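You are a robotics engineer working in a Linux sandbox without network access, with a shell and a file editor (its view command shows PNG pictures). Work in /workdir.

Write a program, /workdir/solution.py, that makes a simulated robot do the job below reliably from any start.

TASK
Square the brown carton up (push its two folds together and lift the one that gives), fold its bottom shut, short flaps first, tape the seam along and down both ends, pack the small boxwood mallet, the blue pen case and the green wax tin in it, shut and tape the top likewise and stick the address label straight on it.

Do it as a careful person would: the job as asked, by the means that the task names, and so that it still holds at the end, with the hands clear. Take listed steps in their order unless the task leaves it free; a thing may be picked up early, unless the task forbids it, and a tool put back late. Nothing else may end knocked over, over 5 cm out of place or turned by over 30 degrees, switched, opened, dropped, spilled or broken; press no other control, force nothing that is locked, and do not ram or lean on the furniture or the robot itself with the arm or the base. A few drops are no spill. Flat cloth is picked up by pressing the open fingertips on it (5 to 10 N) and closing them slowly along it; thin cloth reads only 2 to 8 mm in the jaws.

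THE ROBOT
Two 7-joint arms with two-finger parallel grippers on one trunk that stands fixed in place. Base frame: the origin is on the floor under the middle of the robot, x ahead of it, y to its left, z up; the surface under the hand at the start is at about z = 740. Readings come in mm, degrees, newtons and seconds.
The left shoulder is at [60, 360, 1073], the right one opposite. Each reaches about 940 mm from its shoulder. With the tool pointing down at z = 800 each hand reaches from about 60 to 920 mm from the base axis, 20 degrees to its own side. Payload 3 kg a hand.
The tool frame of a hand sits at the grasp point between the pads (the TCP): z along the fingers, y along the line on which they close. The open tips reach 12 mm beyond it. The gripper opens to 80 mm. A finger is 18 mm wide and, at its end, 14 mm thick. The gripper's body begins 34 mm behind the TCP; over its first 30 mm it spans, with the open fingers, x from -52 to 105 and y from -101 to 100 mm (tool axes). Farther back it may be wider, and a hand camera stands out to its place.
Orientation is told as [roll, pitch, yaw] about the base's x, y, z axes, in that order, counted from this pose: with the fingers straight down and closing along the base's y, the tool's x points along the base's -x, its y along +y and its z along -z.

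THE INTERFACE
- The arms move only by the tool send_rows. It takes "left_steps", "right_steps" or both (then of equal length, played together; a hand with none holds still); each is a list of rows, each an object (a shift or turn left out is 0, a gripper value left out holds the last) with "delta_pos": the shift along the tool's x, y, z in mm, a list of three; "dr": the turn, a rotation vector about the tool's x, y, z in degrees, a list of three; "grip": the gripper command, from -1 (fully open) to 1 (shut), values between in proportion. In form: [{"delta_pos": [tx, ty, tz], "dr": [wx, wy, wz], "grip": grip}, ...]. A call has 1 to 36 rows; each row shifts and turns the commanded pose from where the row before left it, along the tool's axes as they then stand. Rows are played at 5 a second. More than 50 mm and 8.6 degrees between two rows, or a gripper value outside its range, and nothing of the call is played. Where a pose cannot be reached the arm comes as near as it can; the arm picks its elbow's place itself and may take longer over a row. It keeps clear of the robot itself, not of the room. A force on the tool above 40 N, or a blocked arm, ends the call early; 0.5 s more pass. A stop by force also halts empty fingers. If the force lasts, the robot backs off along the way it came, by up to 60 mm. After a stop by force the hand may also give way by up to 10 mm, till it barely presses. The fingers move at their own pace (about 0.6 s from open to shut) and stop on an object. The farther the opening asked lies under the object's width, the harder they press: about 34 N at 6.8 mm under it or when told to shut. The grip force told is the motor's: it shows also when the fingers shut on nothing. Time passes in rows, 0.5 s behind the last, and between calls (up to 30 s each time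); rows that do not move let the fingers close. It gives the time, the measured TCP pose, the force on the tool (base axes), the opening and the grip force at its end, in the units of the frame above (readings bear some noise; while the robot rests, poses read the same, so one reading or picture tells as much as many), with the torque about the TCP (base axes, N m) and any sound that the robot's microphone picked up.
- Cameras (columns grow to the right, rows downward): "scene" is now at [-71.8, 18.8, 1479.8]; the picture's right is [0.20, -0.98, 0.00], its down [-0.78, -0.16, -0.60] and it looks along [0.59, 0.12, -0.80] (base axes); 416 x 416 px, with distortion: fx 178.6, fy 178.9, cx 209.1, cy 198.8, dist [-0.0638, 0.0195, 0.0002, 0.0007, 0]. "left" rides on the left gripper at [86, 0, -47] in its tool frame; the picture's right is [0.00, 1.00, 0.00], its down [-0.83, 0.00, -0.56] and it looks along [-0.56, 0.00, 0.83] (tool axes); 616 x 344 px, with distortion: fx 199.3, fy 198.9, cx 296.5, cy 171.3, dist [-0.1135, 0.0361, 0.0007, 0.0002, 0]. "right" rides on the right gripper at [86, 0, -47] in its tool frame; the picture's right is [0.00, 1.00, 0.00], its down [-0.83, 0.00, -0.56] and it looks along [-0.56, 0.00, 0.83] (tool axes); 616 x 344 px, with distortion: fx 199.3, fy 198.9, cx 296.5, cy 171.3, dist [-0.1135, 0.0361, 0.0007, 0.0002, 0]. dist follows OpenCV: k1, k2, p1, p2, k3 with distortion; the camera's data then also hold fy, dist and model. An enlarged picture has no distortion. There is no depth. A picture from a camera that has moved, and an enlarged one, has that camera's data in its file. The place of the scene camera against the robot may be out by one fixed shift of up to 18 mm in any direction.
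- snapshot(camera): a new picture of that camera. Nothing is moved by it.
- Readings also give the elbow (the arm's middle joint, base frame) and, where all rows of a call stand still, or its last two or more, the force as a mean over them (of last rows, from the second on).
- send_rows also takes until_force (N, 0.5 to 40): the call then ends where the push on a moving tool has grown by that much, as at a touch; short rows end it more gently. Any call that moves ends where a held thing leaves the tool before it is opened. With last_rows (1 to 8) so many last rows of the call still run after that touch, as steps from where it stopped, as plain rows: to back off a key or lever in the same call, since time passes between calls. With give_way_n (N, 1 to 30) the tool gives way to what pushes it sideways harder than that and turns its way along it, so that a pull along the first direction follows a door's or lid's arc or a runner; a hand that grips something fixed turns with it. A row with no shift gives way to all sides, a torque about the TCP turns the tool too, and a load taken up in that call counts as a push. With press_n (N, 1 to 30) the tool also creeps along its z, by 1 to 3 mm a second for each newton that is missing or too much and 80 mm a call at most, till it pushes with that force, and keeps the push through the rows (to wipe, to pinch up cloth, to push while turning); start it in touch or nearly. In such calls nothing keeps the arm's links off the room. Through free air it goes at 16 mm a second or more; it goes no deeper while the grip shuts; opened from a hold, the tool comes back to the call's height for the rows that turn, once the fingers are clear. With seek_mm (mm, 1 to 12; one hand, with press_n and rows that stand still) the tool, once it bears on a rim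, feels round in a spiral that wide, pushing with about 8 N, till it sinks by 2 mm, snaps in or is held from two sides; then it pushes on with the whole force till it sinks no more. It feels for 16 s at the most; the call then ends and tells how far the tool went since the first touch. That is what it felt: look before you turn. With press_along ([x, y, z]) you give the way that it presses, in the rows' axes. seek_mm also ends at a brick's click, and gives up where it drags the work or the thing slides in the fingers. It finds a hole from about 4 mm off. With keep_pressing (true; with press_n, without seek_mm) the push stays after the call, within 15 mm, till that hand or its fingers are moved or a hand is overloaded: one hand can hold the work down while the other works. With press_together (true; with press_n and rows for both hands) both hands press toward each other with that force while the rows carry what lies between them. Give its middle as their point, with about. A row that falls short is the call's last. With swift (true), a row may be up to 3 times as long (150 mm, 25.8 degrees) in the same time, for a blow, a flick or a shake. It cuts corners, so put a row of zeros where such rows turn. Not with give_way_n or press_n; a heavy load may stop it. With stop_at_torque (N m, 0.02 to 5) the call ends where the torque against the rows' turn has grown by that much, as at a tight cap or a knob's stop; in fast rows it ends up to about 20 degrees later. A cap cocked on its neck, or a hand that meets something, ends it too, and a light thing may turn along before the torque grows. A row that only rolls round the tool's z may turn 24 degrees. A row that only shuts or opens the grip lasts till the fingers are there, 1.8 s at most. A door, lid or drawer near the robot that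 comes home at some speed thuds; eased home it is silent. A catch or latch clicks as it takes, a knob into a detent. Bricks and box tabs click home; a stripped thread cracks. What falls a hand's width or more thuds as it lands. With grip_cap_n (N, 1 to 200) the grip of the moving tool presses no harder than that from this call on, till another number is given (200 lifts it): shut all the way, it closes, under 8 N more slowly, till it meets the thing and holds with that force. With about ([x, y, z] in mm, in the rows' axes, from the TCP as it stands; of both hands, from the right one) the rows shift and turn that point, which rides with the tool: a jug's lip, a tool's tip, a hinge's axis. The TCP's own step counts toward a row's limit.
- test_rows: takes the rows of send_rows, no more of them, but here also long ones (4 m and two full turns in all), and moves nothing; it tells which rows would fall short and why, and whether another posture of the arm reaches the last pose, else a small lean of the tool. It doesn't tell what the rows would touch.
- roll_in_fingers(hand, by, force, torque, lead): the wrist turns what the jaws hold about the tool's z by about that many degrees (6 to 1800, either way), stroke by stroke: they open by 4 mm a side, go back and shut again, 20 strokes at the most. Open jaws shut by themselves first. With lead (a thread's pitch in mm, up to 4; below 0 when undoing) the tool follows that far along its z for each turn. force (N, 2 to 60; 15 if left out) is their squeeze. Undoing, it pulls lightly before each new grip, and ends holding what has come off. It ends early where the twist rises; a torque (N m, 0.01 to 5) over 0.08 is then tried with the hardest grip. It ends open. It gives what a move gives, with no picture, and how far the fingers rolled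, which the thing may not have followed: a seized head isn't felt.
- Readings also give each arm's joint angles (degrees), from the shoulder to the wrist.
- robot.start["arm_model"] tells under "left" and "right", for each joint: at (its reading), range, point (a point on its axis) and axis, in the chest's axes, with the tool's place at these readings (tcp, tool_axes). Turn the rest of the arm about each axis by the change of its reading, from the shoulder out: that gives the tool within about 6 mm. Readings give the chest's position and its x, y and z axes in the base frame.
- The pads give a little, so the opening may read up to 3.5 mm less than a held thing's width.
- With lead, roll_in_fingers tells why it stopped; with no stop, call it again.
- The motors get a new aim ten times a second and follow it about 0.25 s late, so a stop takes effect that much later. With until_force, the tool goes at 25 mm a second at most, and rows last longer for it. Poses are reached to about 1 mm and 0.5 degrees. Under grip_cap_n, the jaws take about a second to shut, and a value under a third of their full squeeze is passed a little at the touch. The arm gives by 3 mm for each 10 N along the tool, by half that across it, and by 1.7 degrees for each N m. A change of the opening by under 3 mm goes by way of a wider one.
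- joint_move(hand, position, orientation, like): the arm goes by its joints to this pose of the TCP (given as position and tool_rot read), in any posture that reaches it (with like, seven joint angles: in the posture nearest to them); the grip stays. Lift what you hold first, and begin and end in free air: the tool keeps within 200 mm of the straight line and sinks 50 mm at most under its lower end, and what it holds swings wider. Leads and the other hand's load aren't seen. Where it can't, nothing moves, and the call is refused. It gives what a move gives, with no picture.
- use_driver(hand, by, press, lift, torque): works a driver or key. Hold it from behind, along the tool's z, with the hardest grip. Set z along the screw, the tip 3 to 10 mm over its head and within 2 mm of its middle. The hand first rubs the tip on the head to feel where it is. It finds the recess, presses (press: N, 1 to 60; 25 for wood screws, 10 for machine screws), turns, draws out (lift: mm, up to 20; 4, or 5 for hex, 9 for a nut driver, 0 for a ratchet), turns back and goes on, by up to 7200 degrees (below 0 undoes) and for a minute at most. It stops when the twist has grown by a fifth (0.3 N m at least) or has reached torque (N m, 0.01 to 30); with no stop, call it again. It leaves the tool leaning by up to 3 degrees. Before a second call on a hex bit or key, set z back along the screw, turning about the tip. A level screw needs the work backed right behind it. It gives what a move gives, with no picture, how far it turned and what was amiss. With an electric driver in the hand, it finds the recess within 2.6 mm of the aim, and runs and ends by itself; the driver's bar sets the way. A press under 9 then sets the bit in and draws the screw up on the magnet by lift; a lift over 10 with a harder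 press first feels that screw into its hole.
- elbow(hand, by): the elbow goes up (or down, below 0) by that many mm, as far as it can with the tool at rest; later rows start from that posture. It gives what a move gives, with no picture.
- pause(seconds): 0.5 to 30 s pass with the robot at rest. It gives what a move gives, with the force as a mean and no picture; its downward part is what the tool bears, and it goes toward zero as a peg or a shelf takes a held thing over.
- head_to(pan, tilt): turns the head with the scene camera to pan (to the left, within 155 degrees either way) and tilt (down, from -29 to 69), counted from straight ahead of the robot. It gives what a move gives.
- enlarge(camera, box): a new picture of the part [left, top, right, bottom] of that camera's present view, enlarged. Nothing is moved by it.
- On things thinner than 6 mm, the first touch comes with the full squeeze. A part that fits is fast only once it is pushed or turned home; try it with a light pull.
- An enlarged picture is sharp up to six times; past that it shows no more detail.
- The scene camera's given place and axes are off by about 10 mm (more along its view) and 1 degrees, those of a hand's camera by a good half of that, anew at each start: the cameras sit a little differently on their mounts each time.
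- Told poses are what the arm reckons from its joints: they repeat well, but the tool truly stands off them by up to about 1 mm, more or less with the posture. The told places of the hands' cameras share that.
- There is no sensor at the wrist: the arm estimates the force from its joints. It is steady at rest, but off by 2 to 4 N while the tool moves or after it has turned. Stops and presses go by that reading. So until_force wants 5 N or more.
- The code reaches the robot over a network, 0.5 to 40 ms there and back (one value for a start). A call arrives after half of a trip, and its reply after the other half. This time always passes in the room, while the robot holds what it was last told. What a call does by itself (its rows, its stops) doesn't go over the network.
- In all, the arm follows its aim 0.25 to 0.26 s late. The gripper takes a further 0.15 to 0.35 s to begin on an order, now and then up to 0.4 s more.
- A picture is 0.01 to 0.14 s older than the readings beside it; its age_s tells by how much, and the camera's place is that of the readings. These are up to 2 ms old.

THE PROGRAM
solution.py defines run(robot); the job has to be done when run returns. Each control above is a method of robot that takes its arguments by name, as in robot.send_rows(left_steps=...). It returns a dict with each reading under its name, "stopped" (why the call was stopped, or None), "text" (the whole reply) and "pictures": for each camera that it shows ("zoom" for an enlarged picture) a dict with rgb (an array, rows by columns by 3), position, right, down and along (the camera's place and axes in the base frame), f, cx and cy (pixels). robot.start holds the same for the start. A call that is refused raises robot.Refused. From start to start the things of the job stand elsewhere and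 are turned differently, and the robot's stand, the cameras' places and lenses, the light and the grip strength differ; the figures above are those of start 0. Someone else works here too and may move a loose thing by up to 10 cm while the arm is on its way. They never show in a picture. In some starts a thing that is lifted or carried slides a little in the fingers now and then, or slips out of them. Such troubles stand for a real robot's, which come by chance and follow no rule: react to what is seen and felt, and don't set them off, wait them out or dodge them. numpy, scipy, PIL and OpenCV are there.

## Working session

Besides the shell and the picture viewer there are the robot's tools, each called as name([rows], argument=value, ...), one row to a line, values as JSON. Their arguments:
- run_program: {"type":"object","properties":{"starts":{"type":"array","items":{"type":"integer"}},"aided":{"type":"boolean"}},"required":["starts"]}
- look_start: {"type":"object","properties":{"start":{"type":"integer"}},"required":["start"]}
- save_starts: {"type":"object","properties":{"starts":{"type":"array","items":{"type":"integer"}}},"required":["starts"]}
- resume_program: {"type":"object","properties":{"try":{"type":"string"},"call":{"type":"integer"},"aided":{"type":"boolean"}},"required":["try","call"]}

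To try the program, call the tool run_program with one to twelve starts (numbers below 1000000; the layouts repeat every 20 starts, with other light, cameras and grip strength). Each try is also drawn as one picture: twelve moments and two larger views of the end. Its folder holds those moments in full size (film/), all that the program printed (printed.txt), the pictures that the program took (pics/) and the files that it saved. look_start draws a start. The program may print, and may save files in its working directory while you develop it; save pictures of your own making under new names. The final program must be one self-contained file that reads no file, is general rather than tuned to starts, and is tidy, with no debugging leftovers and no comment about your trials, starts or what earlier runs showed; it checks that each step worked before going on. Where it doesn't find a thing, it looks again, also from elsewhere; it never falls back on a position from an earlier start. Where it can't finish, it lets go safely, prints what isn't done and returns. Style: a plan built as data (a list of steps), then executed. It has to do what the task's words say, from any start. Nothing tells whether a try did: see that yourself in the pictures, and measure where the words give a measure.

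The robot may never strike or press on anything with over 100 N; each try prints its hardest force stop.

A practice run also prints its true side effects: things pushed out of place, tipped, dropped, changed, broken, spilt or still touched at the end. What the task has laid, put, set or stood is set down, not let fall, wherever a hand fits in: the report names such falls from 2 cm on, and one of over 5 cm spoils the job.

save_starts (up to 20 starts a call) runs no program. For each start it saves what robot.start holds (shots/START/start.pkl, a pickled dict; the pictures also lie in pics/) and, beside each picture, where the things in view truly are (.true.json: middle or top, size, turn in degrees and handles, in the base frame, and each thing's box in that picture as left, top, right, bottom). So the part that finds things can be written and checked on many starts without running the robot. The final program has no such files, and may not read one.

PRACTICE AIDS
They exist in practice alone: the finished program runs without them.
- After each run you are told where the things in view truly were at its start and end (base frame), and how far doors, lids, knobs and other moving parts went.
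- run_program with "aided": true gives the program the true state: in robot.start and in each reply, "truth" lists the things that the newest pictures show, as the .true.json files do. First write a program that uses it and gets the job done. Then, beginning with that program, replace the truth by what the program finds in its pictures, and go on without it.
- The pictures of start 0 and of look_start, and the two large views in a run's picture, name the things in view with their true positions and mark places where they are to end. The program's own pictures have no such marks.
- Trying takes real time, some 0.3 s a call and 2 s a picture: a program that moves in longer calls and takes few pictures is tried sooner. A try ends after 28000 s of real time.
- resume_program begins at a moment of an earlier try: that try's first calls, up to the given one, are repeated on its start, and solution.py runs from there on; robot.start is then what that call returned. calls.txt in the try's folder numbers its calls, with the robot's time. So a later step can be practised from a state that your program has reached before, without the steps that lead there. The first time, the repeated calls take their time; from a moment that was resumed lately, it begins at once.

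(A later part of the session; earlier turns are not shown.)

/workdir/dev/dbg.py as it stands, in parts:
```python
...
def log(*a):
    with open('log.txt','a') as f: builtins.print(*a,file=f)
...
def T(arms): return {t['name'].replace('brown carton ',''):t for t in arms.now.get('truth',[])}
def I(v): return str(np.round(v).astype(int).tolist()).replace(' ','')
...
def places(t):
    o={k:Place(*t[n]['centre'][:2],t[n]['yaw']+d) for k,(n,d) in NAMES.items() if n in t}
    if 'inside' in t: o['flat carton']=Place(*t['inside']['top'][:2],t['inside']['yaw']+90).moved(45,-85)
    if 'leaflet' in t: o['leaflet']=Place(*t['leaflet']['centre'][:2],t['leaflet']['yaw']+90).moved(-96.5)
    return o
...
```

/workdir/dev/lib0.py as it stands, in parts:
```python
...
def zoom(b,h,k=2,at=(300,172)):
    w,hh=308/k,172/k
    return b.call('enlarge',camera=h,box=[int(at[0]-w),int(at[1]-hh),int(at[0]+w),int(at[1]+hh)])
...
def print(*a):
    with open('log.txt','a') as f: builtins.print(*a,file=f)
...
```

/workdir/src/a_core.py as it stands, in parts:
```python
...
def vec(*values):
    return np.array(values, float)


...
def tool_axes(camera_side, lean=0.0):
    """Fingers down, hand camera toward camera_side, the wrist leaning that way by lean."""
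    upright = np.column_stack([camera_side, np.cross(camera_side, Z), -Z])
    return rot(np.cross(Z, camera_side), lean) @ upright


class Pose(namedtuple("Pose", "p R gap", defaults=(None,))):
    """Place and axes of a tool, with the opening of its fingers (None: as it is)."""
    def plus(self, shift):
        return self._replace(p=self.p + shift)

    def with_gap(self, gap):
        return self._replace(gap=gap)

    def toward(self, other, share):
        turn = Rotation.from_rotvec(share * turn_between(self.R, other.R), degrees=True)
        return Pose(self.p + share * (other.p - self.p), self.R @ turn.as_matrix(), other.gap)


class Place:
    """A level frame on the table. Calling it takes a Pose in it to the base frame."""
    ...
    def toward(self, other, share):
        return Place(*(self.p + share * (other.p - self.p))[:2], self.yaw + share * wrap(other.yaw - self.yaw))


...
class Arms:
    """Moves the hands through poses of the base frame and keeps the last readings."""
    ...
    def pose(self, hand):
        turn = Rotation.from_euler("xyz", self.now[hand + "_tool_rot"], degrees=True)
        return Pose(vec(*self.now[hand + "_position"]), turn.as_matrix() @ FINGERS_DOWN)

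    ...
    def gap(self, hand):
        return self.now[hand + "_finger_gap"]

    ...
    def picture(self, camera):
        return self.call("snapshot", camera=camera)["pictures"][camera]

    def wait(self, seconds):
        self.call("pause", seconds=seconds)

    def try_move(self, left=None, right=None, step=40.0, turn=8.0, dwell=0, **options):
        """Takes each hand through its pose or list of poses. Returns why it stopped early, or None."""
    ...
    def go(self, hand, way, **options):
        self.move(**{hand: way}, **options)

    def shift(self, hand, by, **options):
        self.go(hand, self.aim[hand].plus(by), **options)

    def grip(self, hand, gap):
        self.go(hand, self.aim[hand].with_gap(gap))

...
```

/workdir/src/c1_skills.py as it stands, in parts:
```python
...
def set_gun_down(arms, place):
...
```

View /workdir/runs/067_start5/film.png

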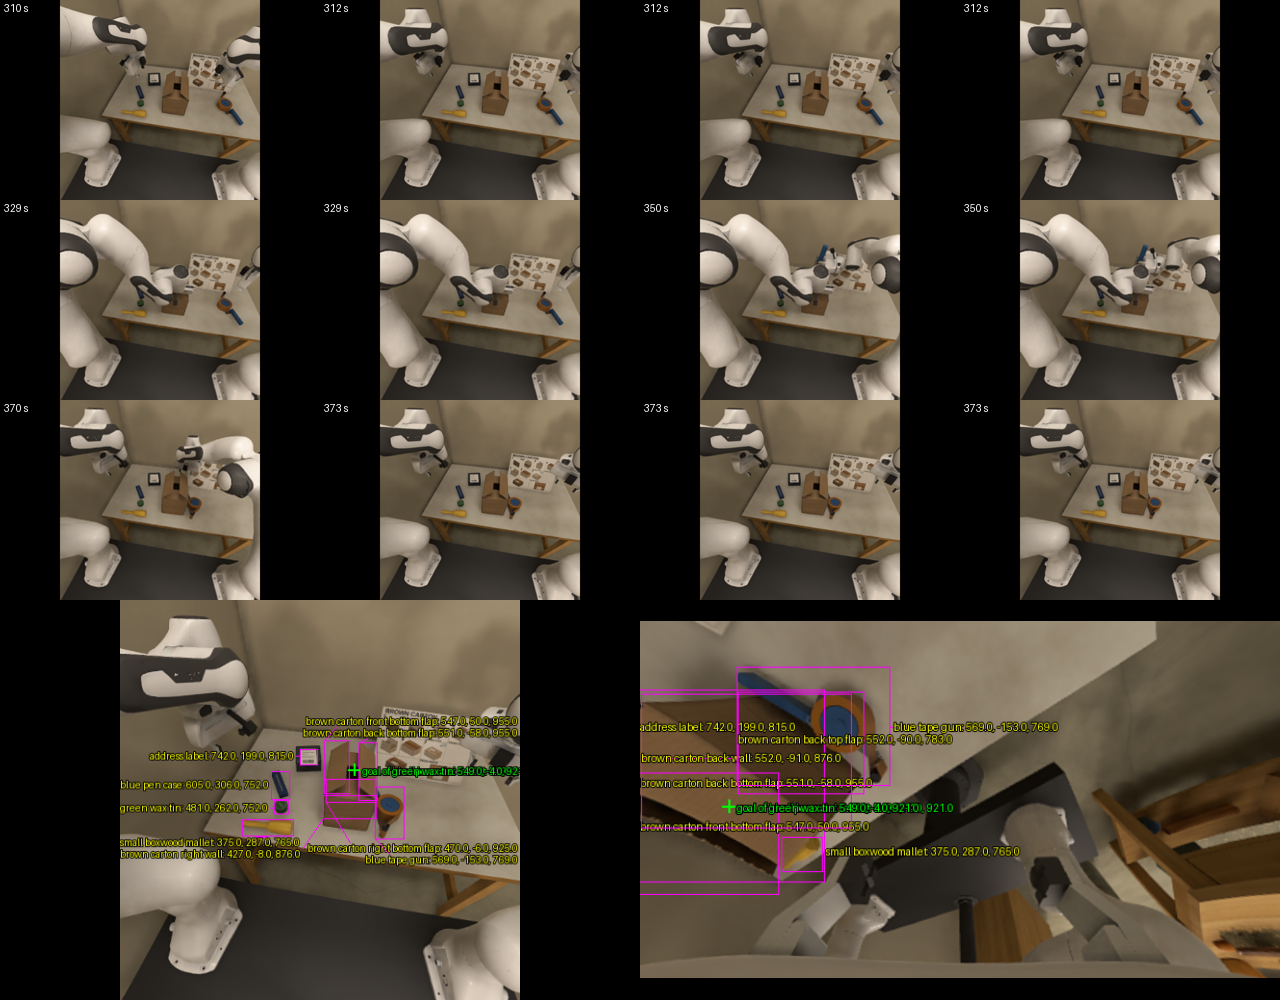

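```bash
cd /workdir && grep -B4 -A1 "left the tool" runs/059_start1/log.txt | head -7| cut -c1-250; dev/why 059 1 3 217; dev/why 067 5 3 23; dev/why 059 5 3 193;  grep -B5  "left the tool" runs/059_start7/log.txt | head -6| cut -c1-250; grep -l "left the tool" runs/*/log.txt; cat runs/067_start5/calls.txt | tail -14 | head -4 | cut -c1-200
```

```text
212 run_tape t420 lF[1,0,12] r[338,-4,1033] F[-4,2,-3] g23 C[570,82,876]y180t90 heard: snap
213 run_tape t421 lF[1,1,12] r[340,-5,1049] F[1,3,-2] g22 
214 run_tape t422 l[592,57,996] F[0,0,-4] g80 r[340,-5,1169] F[0,3,-2] g22 
215 run_tape t424 r[532,-156,1191] F[-1,3,-1] g22 
217 put_gun_back t427 r[596,-292,1133] F[0,1,2] g0 C[553,149,876]y-175t90 bt:-1 ft:2 heard: thud / stopped in row 9 (right hand): the held thing left the tool; the commanded pose is now the measured one
FAIL tape the bottom Failed('stopped in row 9 (right hand): the held thing left the tool; the commanded pose is now the measured one') ['tape:1510', 'put_gun_back:839']
214 send_ l[592,57,996][0,-35,-90] q[13,12,11,120,46,44,-99] e[196,311,1366] r[340,-5,1169][104,55,17] q[12,-28,16,158,116,84,13] e[-22,-355,1389]
215 send_ l[591,57,997][0,-35,-90] q[13,12,11,120,46,44,-99] e[196,312,1366] r[532,-156,1191][133,76,44] q[-1,-4,-1,134,96,98,40] e[121,-362,1394]
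217 send_ l[591,57,997][0,-35,-90] q[13,12,11,120,46,44,-99] e[196,312,1366] r[596,-292,1133][43,48,-7] q[-5,19,-6,93,46,112,17] e[237,-384,1346]
19 send_ l[478,-10,943][0,-25,0] q[41,8,1,135,-42,25,78] e[152,278,1376] r[702,-14,1051][90,80,0] q[21,34,-10,96,103,84,40] e[293,-284,1289]
22 send_ l[479,-10,997][0,-25,0] q[41,1,3,134,-34,31,70] e[126,298,1387] r[701,-14,1176][90,80,1] q[21,24,-9,94,99,81,51] e[255,-298,1327]
23 send_ l[478,-11,997][0,-25,0] q[41,1,3,134,-34,31,70] e[126,298,1387] r[517,-287,1132][44,44,-12] q[8,1,-19,116,46,102,13] e[145,-375,1388]
190 send_ l[574,53,944][0,-35,-90] q[26,14,0,124,55,39,-107] e[203,290,1358] r[320,-11,1053][105,54,18] q[26,-11,2,163,114,88,-8] e[78,-348,1399]
191 send_ l[573,53,997][0,-35,-90] q[26,9,0,123,49,43,-100] e[178,304,1372] r[321,-11,1172][105,54,18] q[27,-31,3,161,114,79,12] e[-25,-398,1386]
192 send_ l[573,53,997][0,-35,-90] q[26,9,0,123,50,43,-100] e[178,304,1372] r[514,-162,1194][135,76,46] q[14,-7,-16,136,94,98,40] e[106,-372,1396]
52 swing t64 l[480,152,1001] F[4,2,3] g80 q[12,-11,19,144,-23,42,-93] 
53 come_to t65 l[526,190,812] F[2,1,3] g80 
  confirm green [-1.1,-0.1,0.6] 0.83
55 take t67 l[541,202,760] F[3,1,3] g80 rt:-0 
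56 grasp t69 l[541,202,760] F[2,1,2] g54 IN[-3,0,7] 
58 take t72 l[526,190,812] F[3,3,4] g0 SLID[-23,30,55] stopped in row 7 (left hand): the held thing left the tool; the commanded pose is now the measured one
runs/059_start1/log.txt
runs/059_start7/log.txt
runs/067_start5/log.txt
172 352.5 s send_rows
173 356.0 s send_rows
174 356.7 s send_rows
175 357.9 s send_rows
```

```bash
cd /workdir && grep "seen gun" runs/059_start1/log.txt | tail -1; cat dev/gunlib.py > /tmp/x1.py; cat >> /tmp/x1.py <<'E'
def _run(robot):
    global GUN_GRIP
    GUN_GRIP=Pose(vec(-42,-17,31),tool_axes(-X,-10))
    arms=Arms(robot); home=Place(*HOME); arms.picture('scene')
    def st():
        now=arms.pose('right'); axes=now.R@GUN_GRIP.R.T; g=T(arms).get('blue tape gun')
        loc=lambda p:I((vec(*p)-now.p)@axes+GUN_GRIP.p)
        return f"{loc(g['centre'])}{loc(g['handles'][0])}g{arms.gap('right')}" if g else '?'
    a=arms.aim['right']; b=home(GUN_GRIP).plus((187+90)*Z)
    arms.wait(10); print(st())
    for s in np.arange(1,11)/10:
        r=arms.try_move(right=a.toward(b,s),turn=3,dwell=1); print(s,I(arms.now['right_tool_rot']),st(),r or '')
        if r: return
    for k in range(2):
        for p in (a,b):
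            r=arms.try_move(right=p); print('fast',st(),r or '')
            if r: return
    set_gun_down(arms,home)
    for u,z,lean in ((-42,31,-10),(-34,31,-10),(-34,31,0),(-31,31,0),(-27,31,0),(-27,34,0)):
        GUN_GRIP=Pose(vec(u,-17,z),tool_axes(-X,lean)); brace=u==-27
        g=places(T(arms)).get('gun',home)
        behind=g(GUN_GRIP.plus(-12*X))
        arms.go('right',behind.plus(35*Z).with_gap(52),grip_cap_n=28); arms.go('right',[behind,behind.with_gap(27)],step=15,dwell=4)
        arms.go('right',g(GUN_GRIP.plus(brace*X)),step=4)
        arms.go('right',g(GUN_GRIP.plus(6*brace*X)).with_gap(0),step=.7,dwell=6)
        arms.shift('right',25*Z,step=5); o=[st()]; h0=None
        for cap in (25,23,21,19,17,15,13):
            arms.go('right',arms.aim['right'].with_gap(0),dwell=6,grip_cap_n=cap)
            h=T(arms)['blue tape gun']; h=h['handles'][0][2]-h['centre'][2]; o.append(f"{arms.now['right_finger_force']:.0f}:{h:.0f}")
            if h>6: break
        print(u,z,lean,*o)
        arms.shift('right',-25*Z,step=5); arms.grip('right',30); arms.go('right',behind)
E
python3 - <<'E'
import re
l=[l for l in open('/workdir/runs/059_start1/log.txt') if 'seen gun' in l][-1]
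open('/tmp/x1.py','a').write('HOME='+re.findall(r'\(.*?\)',l)[0]+'\n')
E
dev/mk /tmp/x1.py
```

```text
  seen gun (711,-428,10) 0.97 moved [0.0,-0.0,0.0] err ?
```

resume_program(try="059_start1", call=216, aided=true)

```text
start 1: the program ran to its end; ended at 439 s after 4 calls; force stops 0; side effects: none; picture: runs/068_start1/film.png
truly, at the start (base frame, mm): brown carton middle [558.0, -3.0, 742.0], turned -95.0 degrees; small boxwood mallet middle [490.0, 254.0, 765.0], turned -1.0 degrees; brown carton inside top [514.0, 1.0, 828.0], turned -95.0 degrees; blue pen case middle [696.0, 211.0, 752.0], turned -95.0 degrees; green wax tin middle [611.0, 173.0, 752.0], turned -71.0 degrees; address label middle [826.0, 132.0, 815.0], turned -80.0 degrees; brown carton back wall middle [543.0, -173.0, 752.0], turned to 178.0 degrees (shut 90.0, open 0.0); brown carton back bottom flap middle [450.0, -164.0, 752.0], turned to 0.0 degrees (shut 90.0, open 0.0); brown carton back top flap middle [637.0, -181.0, 752.0], turned to 0.0 degrees (shut 90.0, open 0.0); brown carton front bottom flap middle [465.0, 5.0, 742.0], turned to 0.0 degrees (shut 90.0, open 0.0); brown carton left wall middle [561.0, 32.0, 749.0], turned to 2.0 degrees (shut 90.0, open 0.0); brown carton left bottom flap middle [472.0, 40.0, 749.0], turned to 0.0 degrees (shut 90.0, open 0.0); brown carton front top flap middle [652.0, -12.0, 742.0], turned to 0.0 degrees (shut 90.0, open 0.0); brown carton left top flap middle [651.0, 24.0, 749.0], turned to 0.0 degrees (shut 90.0, open 0.0); blue tape gun middle [710.0, -427.0, 769.0], turned 10.0 degrees
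truly, at the end (base frame, mm): brown carton middle [523.0, 141.0, 876.0], turned -162.0 degrees; small boxwood mallet middle [482.0, 295.0, 765.0], turned -1.0 degrees; brown carton inside top [550.0, 59.0, 921.0], turned -162.0 degrees; blue pen case middle [704.0, 291.0, 752.0], turned -95.0 degrees; green wax tin middle [611.0, 271.0, 752.0], turned -72.0 degrees; address label middle [826.0, 132.0, 815.0], turned -80.0 degrees; brown carton back bottom flap middle [563.0, 17.0, 927.0], turned to 90.2 degrees (shut 90.0, open 0.0); brown carton left bottom flap middle [625.0, 83.0, 923.0], turned to 90.0 degrees (shut 90.0, open 0.0); brown carton front bottom flap middle [536.0, 100.0, 927.0], turned to 90.3 degrees (shut 90.0, open 0.0); brown carton right bottom flap middle [475.0, 34.0, 923.0], turned to 90.0 degrees (shut 90.0, open 0.0); brown carton back wall middle [577.0, -24.0, 876.0], turned to 90.1 degrees (shut 90.0, open 0.0); brown carton left wall middle [666.0, 97.0, 876.0], turned to 89.9 degrees (shut 90.0, open 0.0); brown carton right wall middle [434.0, 21.0, 876.0], turned to 89.9 degrees (shut 90.0, open 0.0); brown carton left top flap middle [666.0, 97.0, 787.0], turned to 0.0 degrees (shut 90.0, open 0.0); brown carton back top flap middle [577.0, -24.0, 783.0], turned to 0.2 degrees (shut 90.0, open 0.0); brown carton front top flap middle [523.0, 141.0, 783.0], turned to 1.0 degrees (shut 90.0, open 0.0)
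truly, parts that move: brown carton back wall turns from 90 (shut) to 0 (open) degrees: 178 at the start, 45 to 178 on the way, 90.1 at the end; brown carton back bottom flap turns from 90 (shut) to 0 (open) degrees: 0 at the start, -49.4 to 90.3 on the way, 90.2 at the end; brown carton back top flap turns from 90 (shut) to 0 (open) degrees: 0 at the start, -0.5 to 1.2 on the way, 0.2 at the end; brown carton front bottom flap turns from 90 (shut) to 0 (open) degrees: 0 at the start, -49.7 to 90.3 on the way, 90.3 at the end; brown carton left wall turns from 90 (shut) to 0 (open) degrees: 2 at the start, 2 to 135 on the way, 89.9 at the end; brown carton left bottom flap turns from 90 (shut) to 0 (open) degrees: 0 at the start, 0 to 107.4 on the way, 90 at the end; brown carton front top flap turns from 90 (shut) to 0 (open) degrees: 0 at the start, 0 to 3.5 on the way, 1 at the end; brown carton left top flap turns from 90 (shut) to 0 (open) degrees: 0 at the start, 0 to 0 on the way, 0 at the end
[1,1,28][-93,-17,28]g22.0
0.1 [98,73,17] [1,0,29][-93,-16,29]g22.0 
0.2 [75,67,2] ? stopped in row 6 (right hand): the held thing left the tool; the commanded pose is now the measured one
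```

```bash
cd /workdir; ls runs/068_start1/film runs/067_start5/pics | tail -22 | tr '\n' ' '; python3 - <<'E'
import cv2,glob,numpy as np
ims=[]
for d in ('059_start1','068_start1','067_start5'):
    f=sorted(glob.glob(f'/workdir/runs/{d}/film/*.png')); f=[x for x in f if 'end' not in x.split('/')[-1]][-1]
    im=cv2.imread(f); print(f,im.shape); k=im.shape[0]/416
    ims.append(cv2.resize(im[int(110*k):int(300*k),int(200*k):int(416*k)],(648,570),interpolation=cv2.INTER_CUBIC))
ims.append(cv2.resize(cv2.imread(sorted(glob.glob('/workdir/runs/067_start5/pics/*zoom.png'))[-1]),(648,570)))
cv2.imwrite('/workdir/view/m.png',np.vstack([np.hstack(ims[:2]),np.hstack(ims[2:])]))
E
```

```text
207_right.json 207_right.png 218_right.json 218_right.png 221_scene.json 221_scene.png 222_zoom.json 222_zoom.png  runs/068_start1/film: 00_0s.png 01_30s.png 02_46s.png 03_75s.png 04_95s.png 05_124s.png 06_146s.png 07_208s.png 08_251s.png 09_320s.png 10_376s.png 11_439s.png /workdir/runs/059_start1/film/11_427s.png (400, 640, 3)
/workdir/runs/068_start1/film/11_439s.png (400, 640, 3)
/workdir/runs/067_start5/film/11_373s.png (400, 640, 3)
```

```bash
cd /workdir; wc -l src/*.py; cat src/a_core.py src/b1_room.py
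```

```text
  326 src/a_core.py
   65 src/b1_room.py
  320 src/b2_see.py
  293 src/c1_skills.py
  122 src/c2_square.py
  127 src/d_pack.py
   66 src/e_label.py
  128 src/f_room.py
  378 src/g_job.py
 1825 total
"""Squares a flat carton up, tapes its bottom, packs it, tapes its top and labels it.

Lengths are in mm, angles in degrees, forces in N. Heights in a Place count from the table.
"""
from collections import namedtuple
from contextlib import suppress
from itertools import permutations, product

import cv2
import numpy as np
from scipy import ndimage, optimize, signal
from scipy.spatial.transform import Rotation

# ---------------------------------------------------------------- geometry

X, Y, Z = np.eye(3)
TABLE = 740.0
HANDS = ("left", "right")
SIDE = {"left": 1, "right": -1}
ELBOW_ROOM = 385.0   # a wall runs along the robot's left side
REACH = 340, 780     # from a shoulder to its wrist
TWISTS, ROLLS = (0, 20, -20, 40, -40, 60, -60), (0, -130, 130)   # of the upper arm and of the forearm
FINGERS_DOWN = np.diag([-1.0, 1.0, -1.0])


class Failed(Exception):
    """A step did not work."""


def vec(*values):
    return np.array(values, float)


def unit(v):
    return np.asarray(v, float) / np.linalg.norm(v)


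def sin(angle):
    return np.sin(np.radians(angle))


def cos(angle):
    return np.cos(np.radians(angle))


def heading(v):
    return np.degrees(np.arctan2(v[1], v[0]))


def wrap(angle, period=360):
    return (angle + period / 2) % period - period / 2


def rot(axis, angle):
    return Rotation.from_rotvec(unit(axis) * np.radians(angle)).as_matrix()


def turn_between(a, b):
    """The rotation vector that takes axes a to axes b, in a's own axes."""
    return Rotation.from_matrix(a.T @ b).as_rotvec(degrees=True)


def tool_axes(camera_side, lean=0.0):
    """Fingers down, hand camera toward camera_side, the wrist leaning that way by lean."""
    upright = np.column_stack([camera_side, np.cross(camera_side, Z), -Z])
    return rot(np.cross(Z, camera_side), lean) @ upright


class Pose(namedtuple("Pose", "p R gap", defaults=(None,))):
    """Place and axes of a tool, with the opening of its fingers (None: as it is)."""

    def plus(self, shift):
        return self._replace(p=self.p + shift)

    def with_gap(self, gap):
        return self._replace(gap=gap)

    def toward(self, other, share):
        turn = Rotation.from_rotvec(share * turn_between(self.R, other.R), degrees=True)
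        return Pose(self.p + share * (other.p - self.p), self.R @ turn.as_matrix(), other.gap)


class Place:
    """A level frame on the table. Calling it takes a Pose in it to the base frame."""

    def __init__(self, x, y, yaw=0.0):
        self.x, self.y, self.yaw = float(x), float(y), float(yaw)
        self.p, self.R = vec(x, y, TABLE), rot(Z, yaw)

    def __call__(self, pose):
        return Pose(self.at(pose.p), self.R @ pose.R, pose.gap)

    def at(self, points):
        return self.p + np.asarray(points, float) @ self.R.T

    def moved(self, x=0.0, y=0.0, yaw=0.0):
        return Place(*self.at((x, y, 0))[:2], self.yaw + yaw)

    def inside(self, pose):
        return Pose((pose.p - self.p) @ self.R, self.R.T @ pose.R, pose.gap)

    def toward(self, other, share):
        return Place(*(self.p + share * (other.p - self.p))[:2], self.yaw + share * wrap(other.yaw - self.yaw))


# ---------------------------------------------------------------- the arms

class ArmModel:
    """Kinematics of one arm, used to ask for postures with the elbow up."""

    def __init__(self, model, chest, chest_axes):
        self.at, self.range = np.array(model["at"]), np.array(model["range"])
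        self.points = chest + np.array(model["point"]) @ chest_axes
        self.axes = np.array(model["axis"]) @ chest_axes
        self.tcp = chest + np.array(model["tcp"]) @ chest_axes
        self.tool = (np.array(model["tool_axes"]) @ chest_axes).T

    def forward(self, joints):
        """The tool's pose, the Jacobian (metres and radians) and the elbow at these joint angles."""
        R, t, lines = np.eye(3), np.zeros(3), []
        for point, axis, angle in zip(self.points, self.axes, joints - self.at):
            lines.append((R @ point + t, R @ axis))
            turn = rot(axis, angle)
            R, t = R @ turn, t + R @ (point - turn @ point)
        tcp = R @ self.tcp + t
        jacobian = np.array([np.r_[np.cross(a, tcp - p) / 1000, a] for p, a in lines]).T
        return Pose(tcp, R @ self.tool), jacobian, lines[3][0]

    def nearer(self, joints, goal, keep_twist=False):
        """One step of the joints toward goal, the least that will do, as the arm takes it."""
        now, jacobian, _ = self.forward(joints)
        if keep_twist:
            jacobian[:, 2] = 0
        error = np.r_[(goal.p - now.p) / 1000, np.radians(now.R @ turn_between(now.R, goal.R))]
        return joints + np.degrees(jacobian.T @ np.linalg.solve(jacobian @ jacobian.T + 1e-4 * np.eye(6), error))

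    def posture(self, goal, twist=0, roll=0):
        """Joint angles for goal with that twist of the upper arm (0: elbow up) and about that roll of the forearm."""
        joints = vec(-heading(goal.p - self.points[0]) - twist, 10, twist, 130, roll, 55, -45)
        begin = self.forward(joints)[0]
        for share in np.minimum(np.arange(1, 17) / 12, 1):
            joints = self.nearer(joints, begin.toward(goal, share), keep_twist=True)
        middle = self.range.mean(axis=1)
        return middle + wrap(joints - middle)

    def margins(self, joints, way):
        """How far the arm, led from joints through way, is at each pose from its limits, straight joints and the wall."""
        margins = []
        for pose in way:
            joints = self.nearer(self.nearer(joints, pose), pose)
            reached, _, elbow = self.forward(joints)
            limits = [*(joints - self.range[:, 0]), *(self.range[:, 1] - joints), abs(joints[5]), joints[3] - 35,
                      ELBOW_ROOM - elbow[1]]
            margins.append(min(limits) - np.linalg.norm(reached.p - pose.p))
        return np.array(margins)

    def best_posture(self, way, twists=TWISTS, rolls=(0,)):
        """The least margin and the joint angles of the best posture to begin way in; earlier twists are preferred."""
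        rated = []
        for rank, twist in enumerate(twists):
            for roll in rolls:
                joints = self.posture(way[0], twist, roll)
                margins = self.margins(joints, way)
                if margins.min() > 12:
                    return margins.min(), joints
                rated.append((np.cumprod(margins > 0).sum(), margins.min() - rank, margins.min(), joints))
        return max(rated, key=lambda entry: entry[:2])[2:]

    def wrist(self, pose):
        """The way from the shoulder to the wrist."""
        return pose.p - 207 * pose.R[:, 2] - self.points[1]

    def span(self, pose):
        return np.linalg.norm(self.wrist(pose)[:2])

    def within_reach(self, pose):
        """The pose, shifted from or to the shoulder if the elbow cannot fold or stretch that far."""
        x, y, z = self.wrist(pose)
        least, most = np.sqrt(np.maximum(np.square(REACH) - z ** 2, 0))
        return pose.plus((np.clip(np.hypot(x, y), least, most) - np.hypot(x, y)) * unit((x, y, 0)))


class Arms:
    """Moves the hands through poses of the base frame and keeps the last readings."""

    def __init__(self, robot):
        self.robot, self.now, self.heard, self.holding = robot, robot.start, [], set()
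        self.aim = {hand: self.pose(hand) for hand in HANDS}
        chest = np.array(self.now["chest position"]), np.array(self.now["chest axes"])
        self.model = {hand: ArmModel(robot.start["arm_model"][hand], *chest) for hand in HANDS}

    def pose(self, hand):
        turn = Rotation.from_euler("xyz", self.now[hand + "_tool_rot"], degrees=True)
        return Pose(vec(*self.now[hand + "_position"]), turn.as_matrix() @ FINGERS_DOWN)

    def force(self, hand):
        return vec(*self.now[hand + "_wrist_force"])

    def gap(self, hand):
        return self.now[hand + "_finger_gap"]

    def joints(self, hand):
        return vec(*self.now[hand + "_joint angles"])

    def call(self, name, **arguments):
        reply = getattr(self.robot, name)(**arguments)
        if "left_position" in reply:
            self.now = reply
        for line in reply["text"].splitlines():
            if line.startswith("heard:"):
                self.heard += [sound.strip() for sound in line[6:].split(",")]
        return reply

    def picture(self, camera):
        return self.call("snapshot", camera=camera)["pictures"][camera]

    def wait(self, seconds):
        self.call("pause", seconds=seconds)

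    def try_move(self, left=None, right=None, step=40.0, turn=8.0, dwell=0, **options):
        """Takes each hand through its pose or list of poses. Returns why it stopped early, or None."""
        ways = {hand: [self.aim[hand]] + ([way] if isinstance(way, Pose) else list(way))
                for hand, way in zip(HANDS, (left, right)) if way is not None}
        rows = []
        for i in range(1, len(next(iter(ways.values())))):
            legs = {hand: way[i - 1:i + 1] for hand, way in ways.items()}
            count = 1 + int(max(max(np.linalg.norm(b.p - a.p) / step, np.linalg.norm(turn_between(a.R, b.R)) / turn)
                                for a, b in legs.values()) - 1e-6)
            rows += [{hand: a.toward(b, k / count) for hand, (a, b) in legs.items()} for k in range(1, count + 1)]
        rows += rows[-1:] * dwell
        while rows:
            count = self._rows_with_elbow_in(rows[:36])
            if count < min(3, len(rows)):
                way = [self.aim["left"]] + [row["left"] for row in rows]
                self.swing("left", way[0], self.model["left"].best_posture(way, rolls=ROLLS)[1])
                count = self._rows_with_elbow_in(rows[:36])
            stopped = self._send(rows[:count], options) if count else "the left elbow has no room"
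            if stopped:
                return stopped
            rows = rows[count:]
        return None

    def _rows_with_elbow_in(self, rows):
        """How many rows can be played before the left elbow swings out toward the wall."""
        model, joints = self.model["left"], self.joints("left")
        limit = max(ELBOW_ROOM, model.forward(joints)[2][1] + 1.5)
        for count, row in enumerate(rows if "left" in rows[0] else ()):
            joints = model.nearer(model.nearer(joints, row["left"]), row["left"])
            if model.forward(joints)[2][1] > limit:
                return count
        return len(rows)

    def _send(self, rows, options):
        steps = {hand: [] for hand in rows[0]}
        for row in rows:
            for hand, pose in row.items():
                last, self.aim[hand] = self.aim[hand], pose.with_gap(None)
                steps[hand].append({"delta_pos": (last.R.T @ (pose.p - last.p)).tolist(),
                                    "dr": turn_between(last.R, pose.R).tolist()})
                if pose.gap is not None:
                    steps[hand][-1]["grip"] = float(np.clip(1 - pose.gap / 40, -1, 1))
                if pose.gap:
                    self.holding.discard(hand)
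        stopped = self.call("send_rows", **{hand + "_steps": s for hand, s in steps.items()}, **options)["stopped"]
        self.holding -= {hand for hand in HANDS if f"({hand} hand): the held thing left" in (stopped or "")}
        for hand in HANDS:
            miss = np.linalg.norm(self.pose(hand).p - self.aim[hand].p)
            short = hand in steps and miss > 8 + 0.5 * np.linalg.norm(self.force(hand))
            if stopped or short:
                self.aim[hand] = self.pose(hand)
            if short and not stopped:
                return f"the {hand} hand fell {miss:.0f} mm short"
        return stopped

    def move(self, left=None, right=None, **options):
        stopped = self.try_move(left, right, **options)
        if stopped:
            raise Failed(stopped)

    def go(self, hand, way, **options):
        self.move(**{hand: way}, **options)

    def shift(self, hand, by, **options):
        self.go(hand, self.aim[hand].plus(by), **options)

    def grip(self, hand, gap):
        self.go(hand, self.aim[hand].with_gap(gap))

    def grasp(self, hand, *widths):
        self.grip(hand, 0)
        self.holding.add(hand)
        self.check_hold(hand, *widths)

    def check_hold(self, hand, *widths):
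        if all(abs(self.gap(hand) - width) > 6 for width in widths):
            self.holding.discard(hand)
            raise Failed(f"the {hand} fingers hold {self.gap(hand):.0f} mm instead of {widths[0]:.0f}")

    def swing(self, hand, goal, like=None):
        """Goes to goal by the joints, through free air. Returns whether the arm could."""
        angles = Rotation.from_matrix(goal.R @ FINGERS_DOWN).as_euler("xyz", degrees=True)
        like = self.model[hand].best_posture([goal])[1] if like is None else like
        try:
            stopped = self.call("joint_move", hand=hand, position=goal.p.tolist(), orientation=angles.tolist(),
                                like=like.tolist())["stopped"]
        except self.robot.Refused:
            return False
        self.aim[hand] = self.pose(hand)
        if stopped:
            raise Failed(stopped)
        return True

    def turn_wrist(self, hand, goal):
        """Turns the last joint to where goal needs it; its stop rules out some of the short ways round."""
        model, joints = self.model[hand], self.joints(hand)
        turned = np.r_[joints[:6], np.clip(model.best_posture([goal])[1][6], *(model.range[6] + (10, -10)))]
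        if abs(turned[6] - joints[6]) > 45:
            self.swing(hand, Pose(self.aim[hand].p, model.forward(turned)[0].R), turned)

    def set_elbow(self, hand, way=(), twists=TWISTS):
        """Changes the arm's posture, if another one is clearly better for going on through way."""
        model, way = self.model[hand], [self.aim[hand], *way]
        margin, joints = model.best_posture(way, twists)
        if (abs(self.joints(hand)[2] - joints[2]) > (25 if twists is TWISTS else 8)
                or model.margins(self.joints(hand), way).min() < min(margin, 12) - 4):
            self.swing(hand, way[0], joints)


# ---------------------------------------------------------------- shapes and free room

LEAFLET_LEAN = 27.0
HEAD = vec(-70, 0, 1480)

# A block is (x, y, half length, half width, corner radius, height) in its thing's Place.
SHAPES = {
    "pen case": [(0, 0, 75, 20, 0, 24)],
    "tin": [(0, 0, 28, 28, 28, 24)],
    "mallet": [(-52, 0, 46, 27, 8, 54), (45, 0, 53, 14, 5, 42)],    # x toward the handle
    "feeder": [(26, 0, 59, 60, 0, 76), (0, 0, 57, 38, 0, 76)],      # from the label's middle, x away from its free end
    "gun": [(-88, -17, 66, 11, 0, 46), (35, 10, 53, 53, 53, 60), (70, -40, 84, 23, 0, 60)],
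    "leaflet": [(98 + x / 2, 0, 98 - x / 2, 212, 0, 1.97 * (x + 12)) for x in range(0, 130, 12)],   # from its foot
    "table": [(0, 515, 2000, 500, 0, 2000), (1200, 0, 500, 2000, 0, 2000)],   # from its near left corner: the walls
    "flat carton": [(0, 0, 137, 206, 0, 13)],
    "open carton": [(0, 0, 124, 89, 0, 190), (0, 0, 122, 155, 0, 165)],
}


def lattice(xs, ys, zs, pitch=15):
    axes = [np.linspace(a, b, 2 + int(abs(b - a) / pitch)) for a, b in (xs, ys, zs)]
    return np.stack(np.meshgrid(*axes), -1).reshape(-1, 3)


HAND = np.vstack([lattice((-20, 20), (-102, 102), (-34, -40)), lattice((-30, 30), (-102, 102), (-60, -95), 25),
                  lattice((-52, -30), (-16, 16), (-44, -82), 25), lattice((75, 110), (-22, 22), (-50, -85), 25),
                  lattice((-45, 45), (-45, 45), (-110, -260), 40)])
FLAT = lattice((-137, 137), (-206, 206), (5, 5), 20)[::2]
STANDING = lattice((-124, 124), (-89, 89), (5, 5), 20)[::2]


def hand_points(pose):
    finger = lattice((-10, 10), (pose.gap / 2, pose.gap / 2 + 15), (12, -34))
    return pose.p + np.vstack([HAND, finger, finger * (1, -1, 1)]) @ pose.R.T


def hands_at(*poses):
    return np.vstack([hand_points(pose) for pose in poses])


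def outline(name, place):
    """Points all over a thing, at a low height."""
    points = []
    for x, y, a, b, radius, _ in SHAPES[name]:
        a, b = a - 0.2 * radius, b - 0.2 * radius
        points.append(lattice((x - a, x + a), (y - b, y + b), (5, 5))[::2])
    return place.at(np.vstack(points))


def clearance(points, things):
    """The least distance from the points to the things, a dict of Places; below 0 inside one."""
    least = np.inf
    for name, place in things.items():
        local = (points - place.p) @ place.R
        for x, y, a, b, radius, height in SHAPES[name]:
            over = np.abs(local[:, :2] - (x, y)) - (a - radius, b - radius)
            beside = np.linalg.norm(np.maximum(over, 0), axis=1) + np.minimum(over.max(axis=1), 0) - radius
            least = min(least, np.maximum(beside, local[:, 2] - height).min())
    return least


def without(things, *names):
    return {name: place for name, place in things.items() if name not in names}
```

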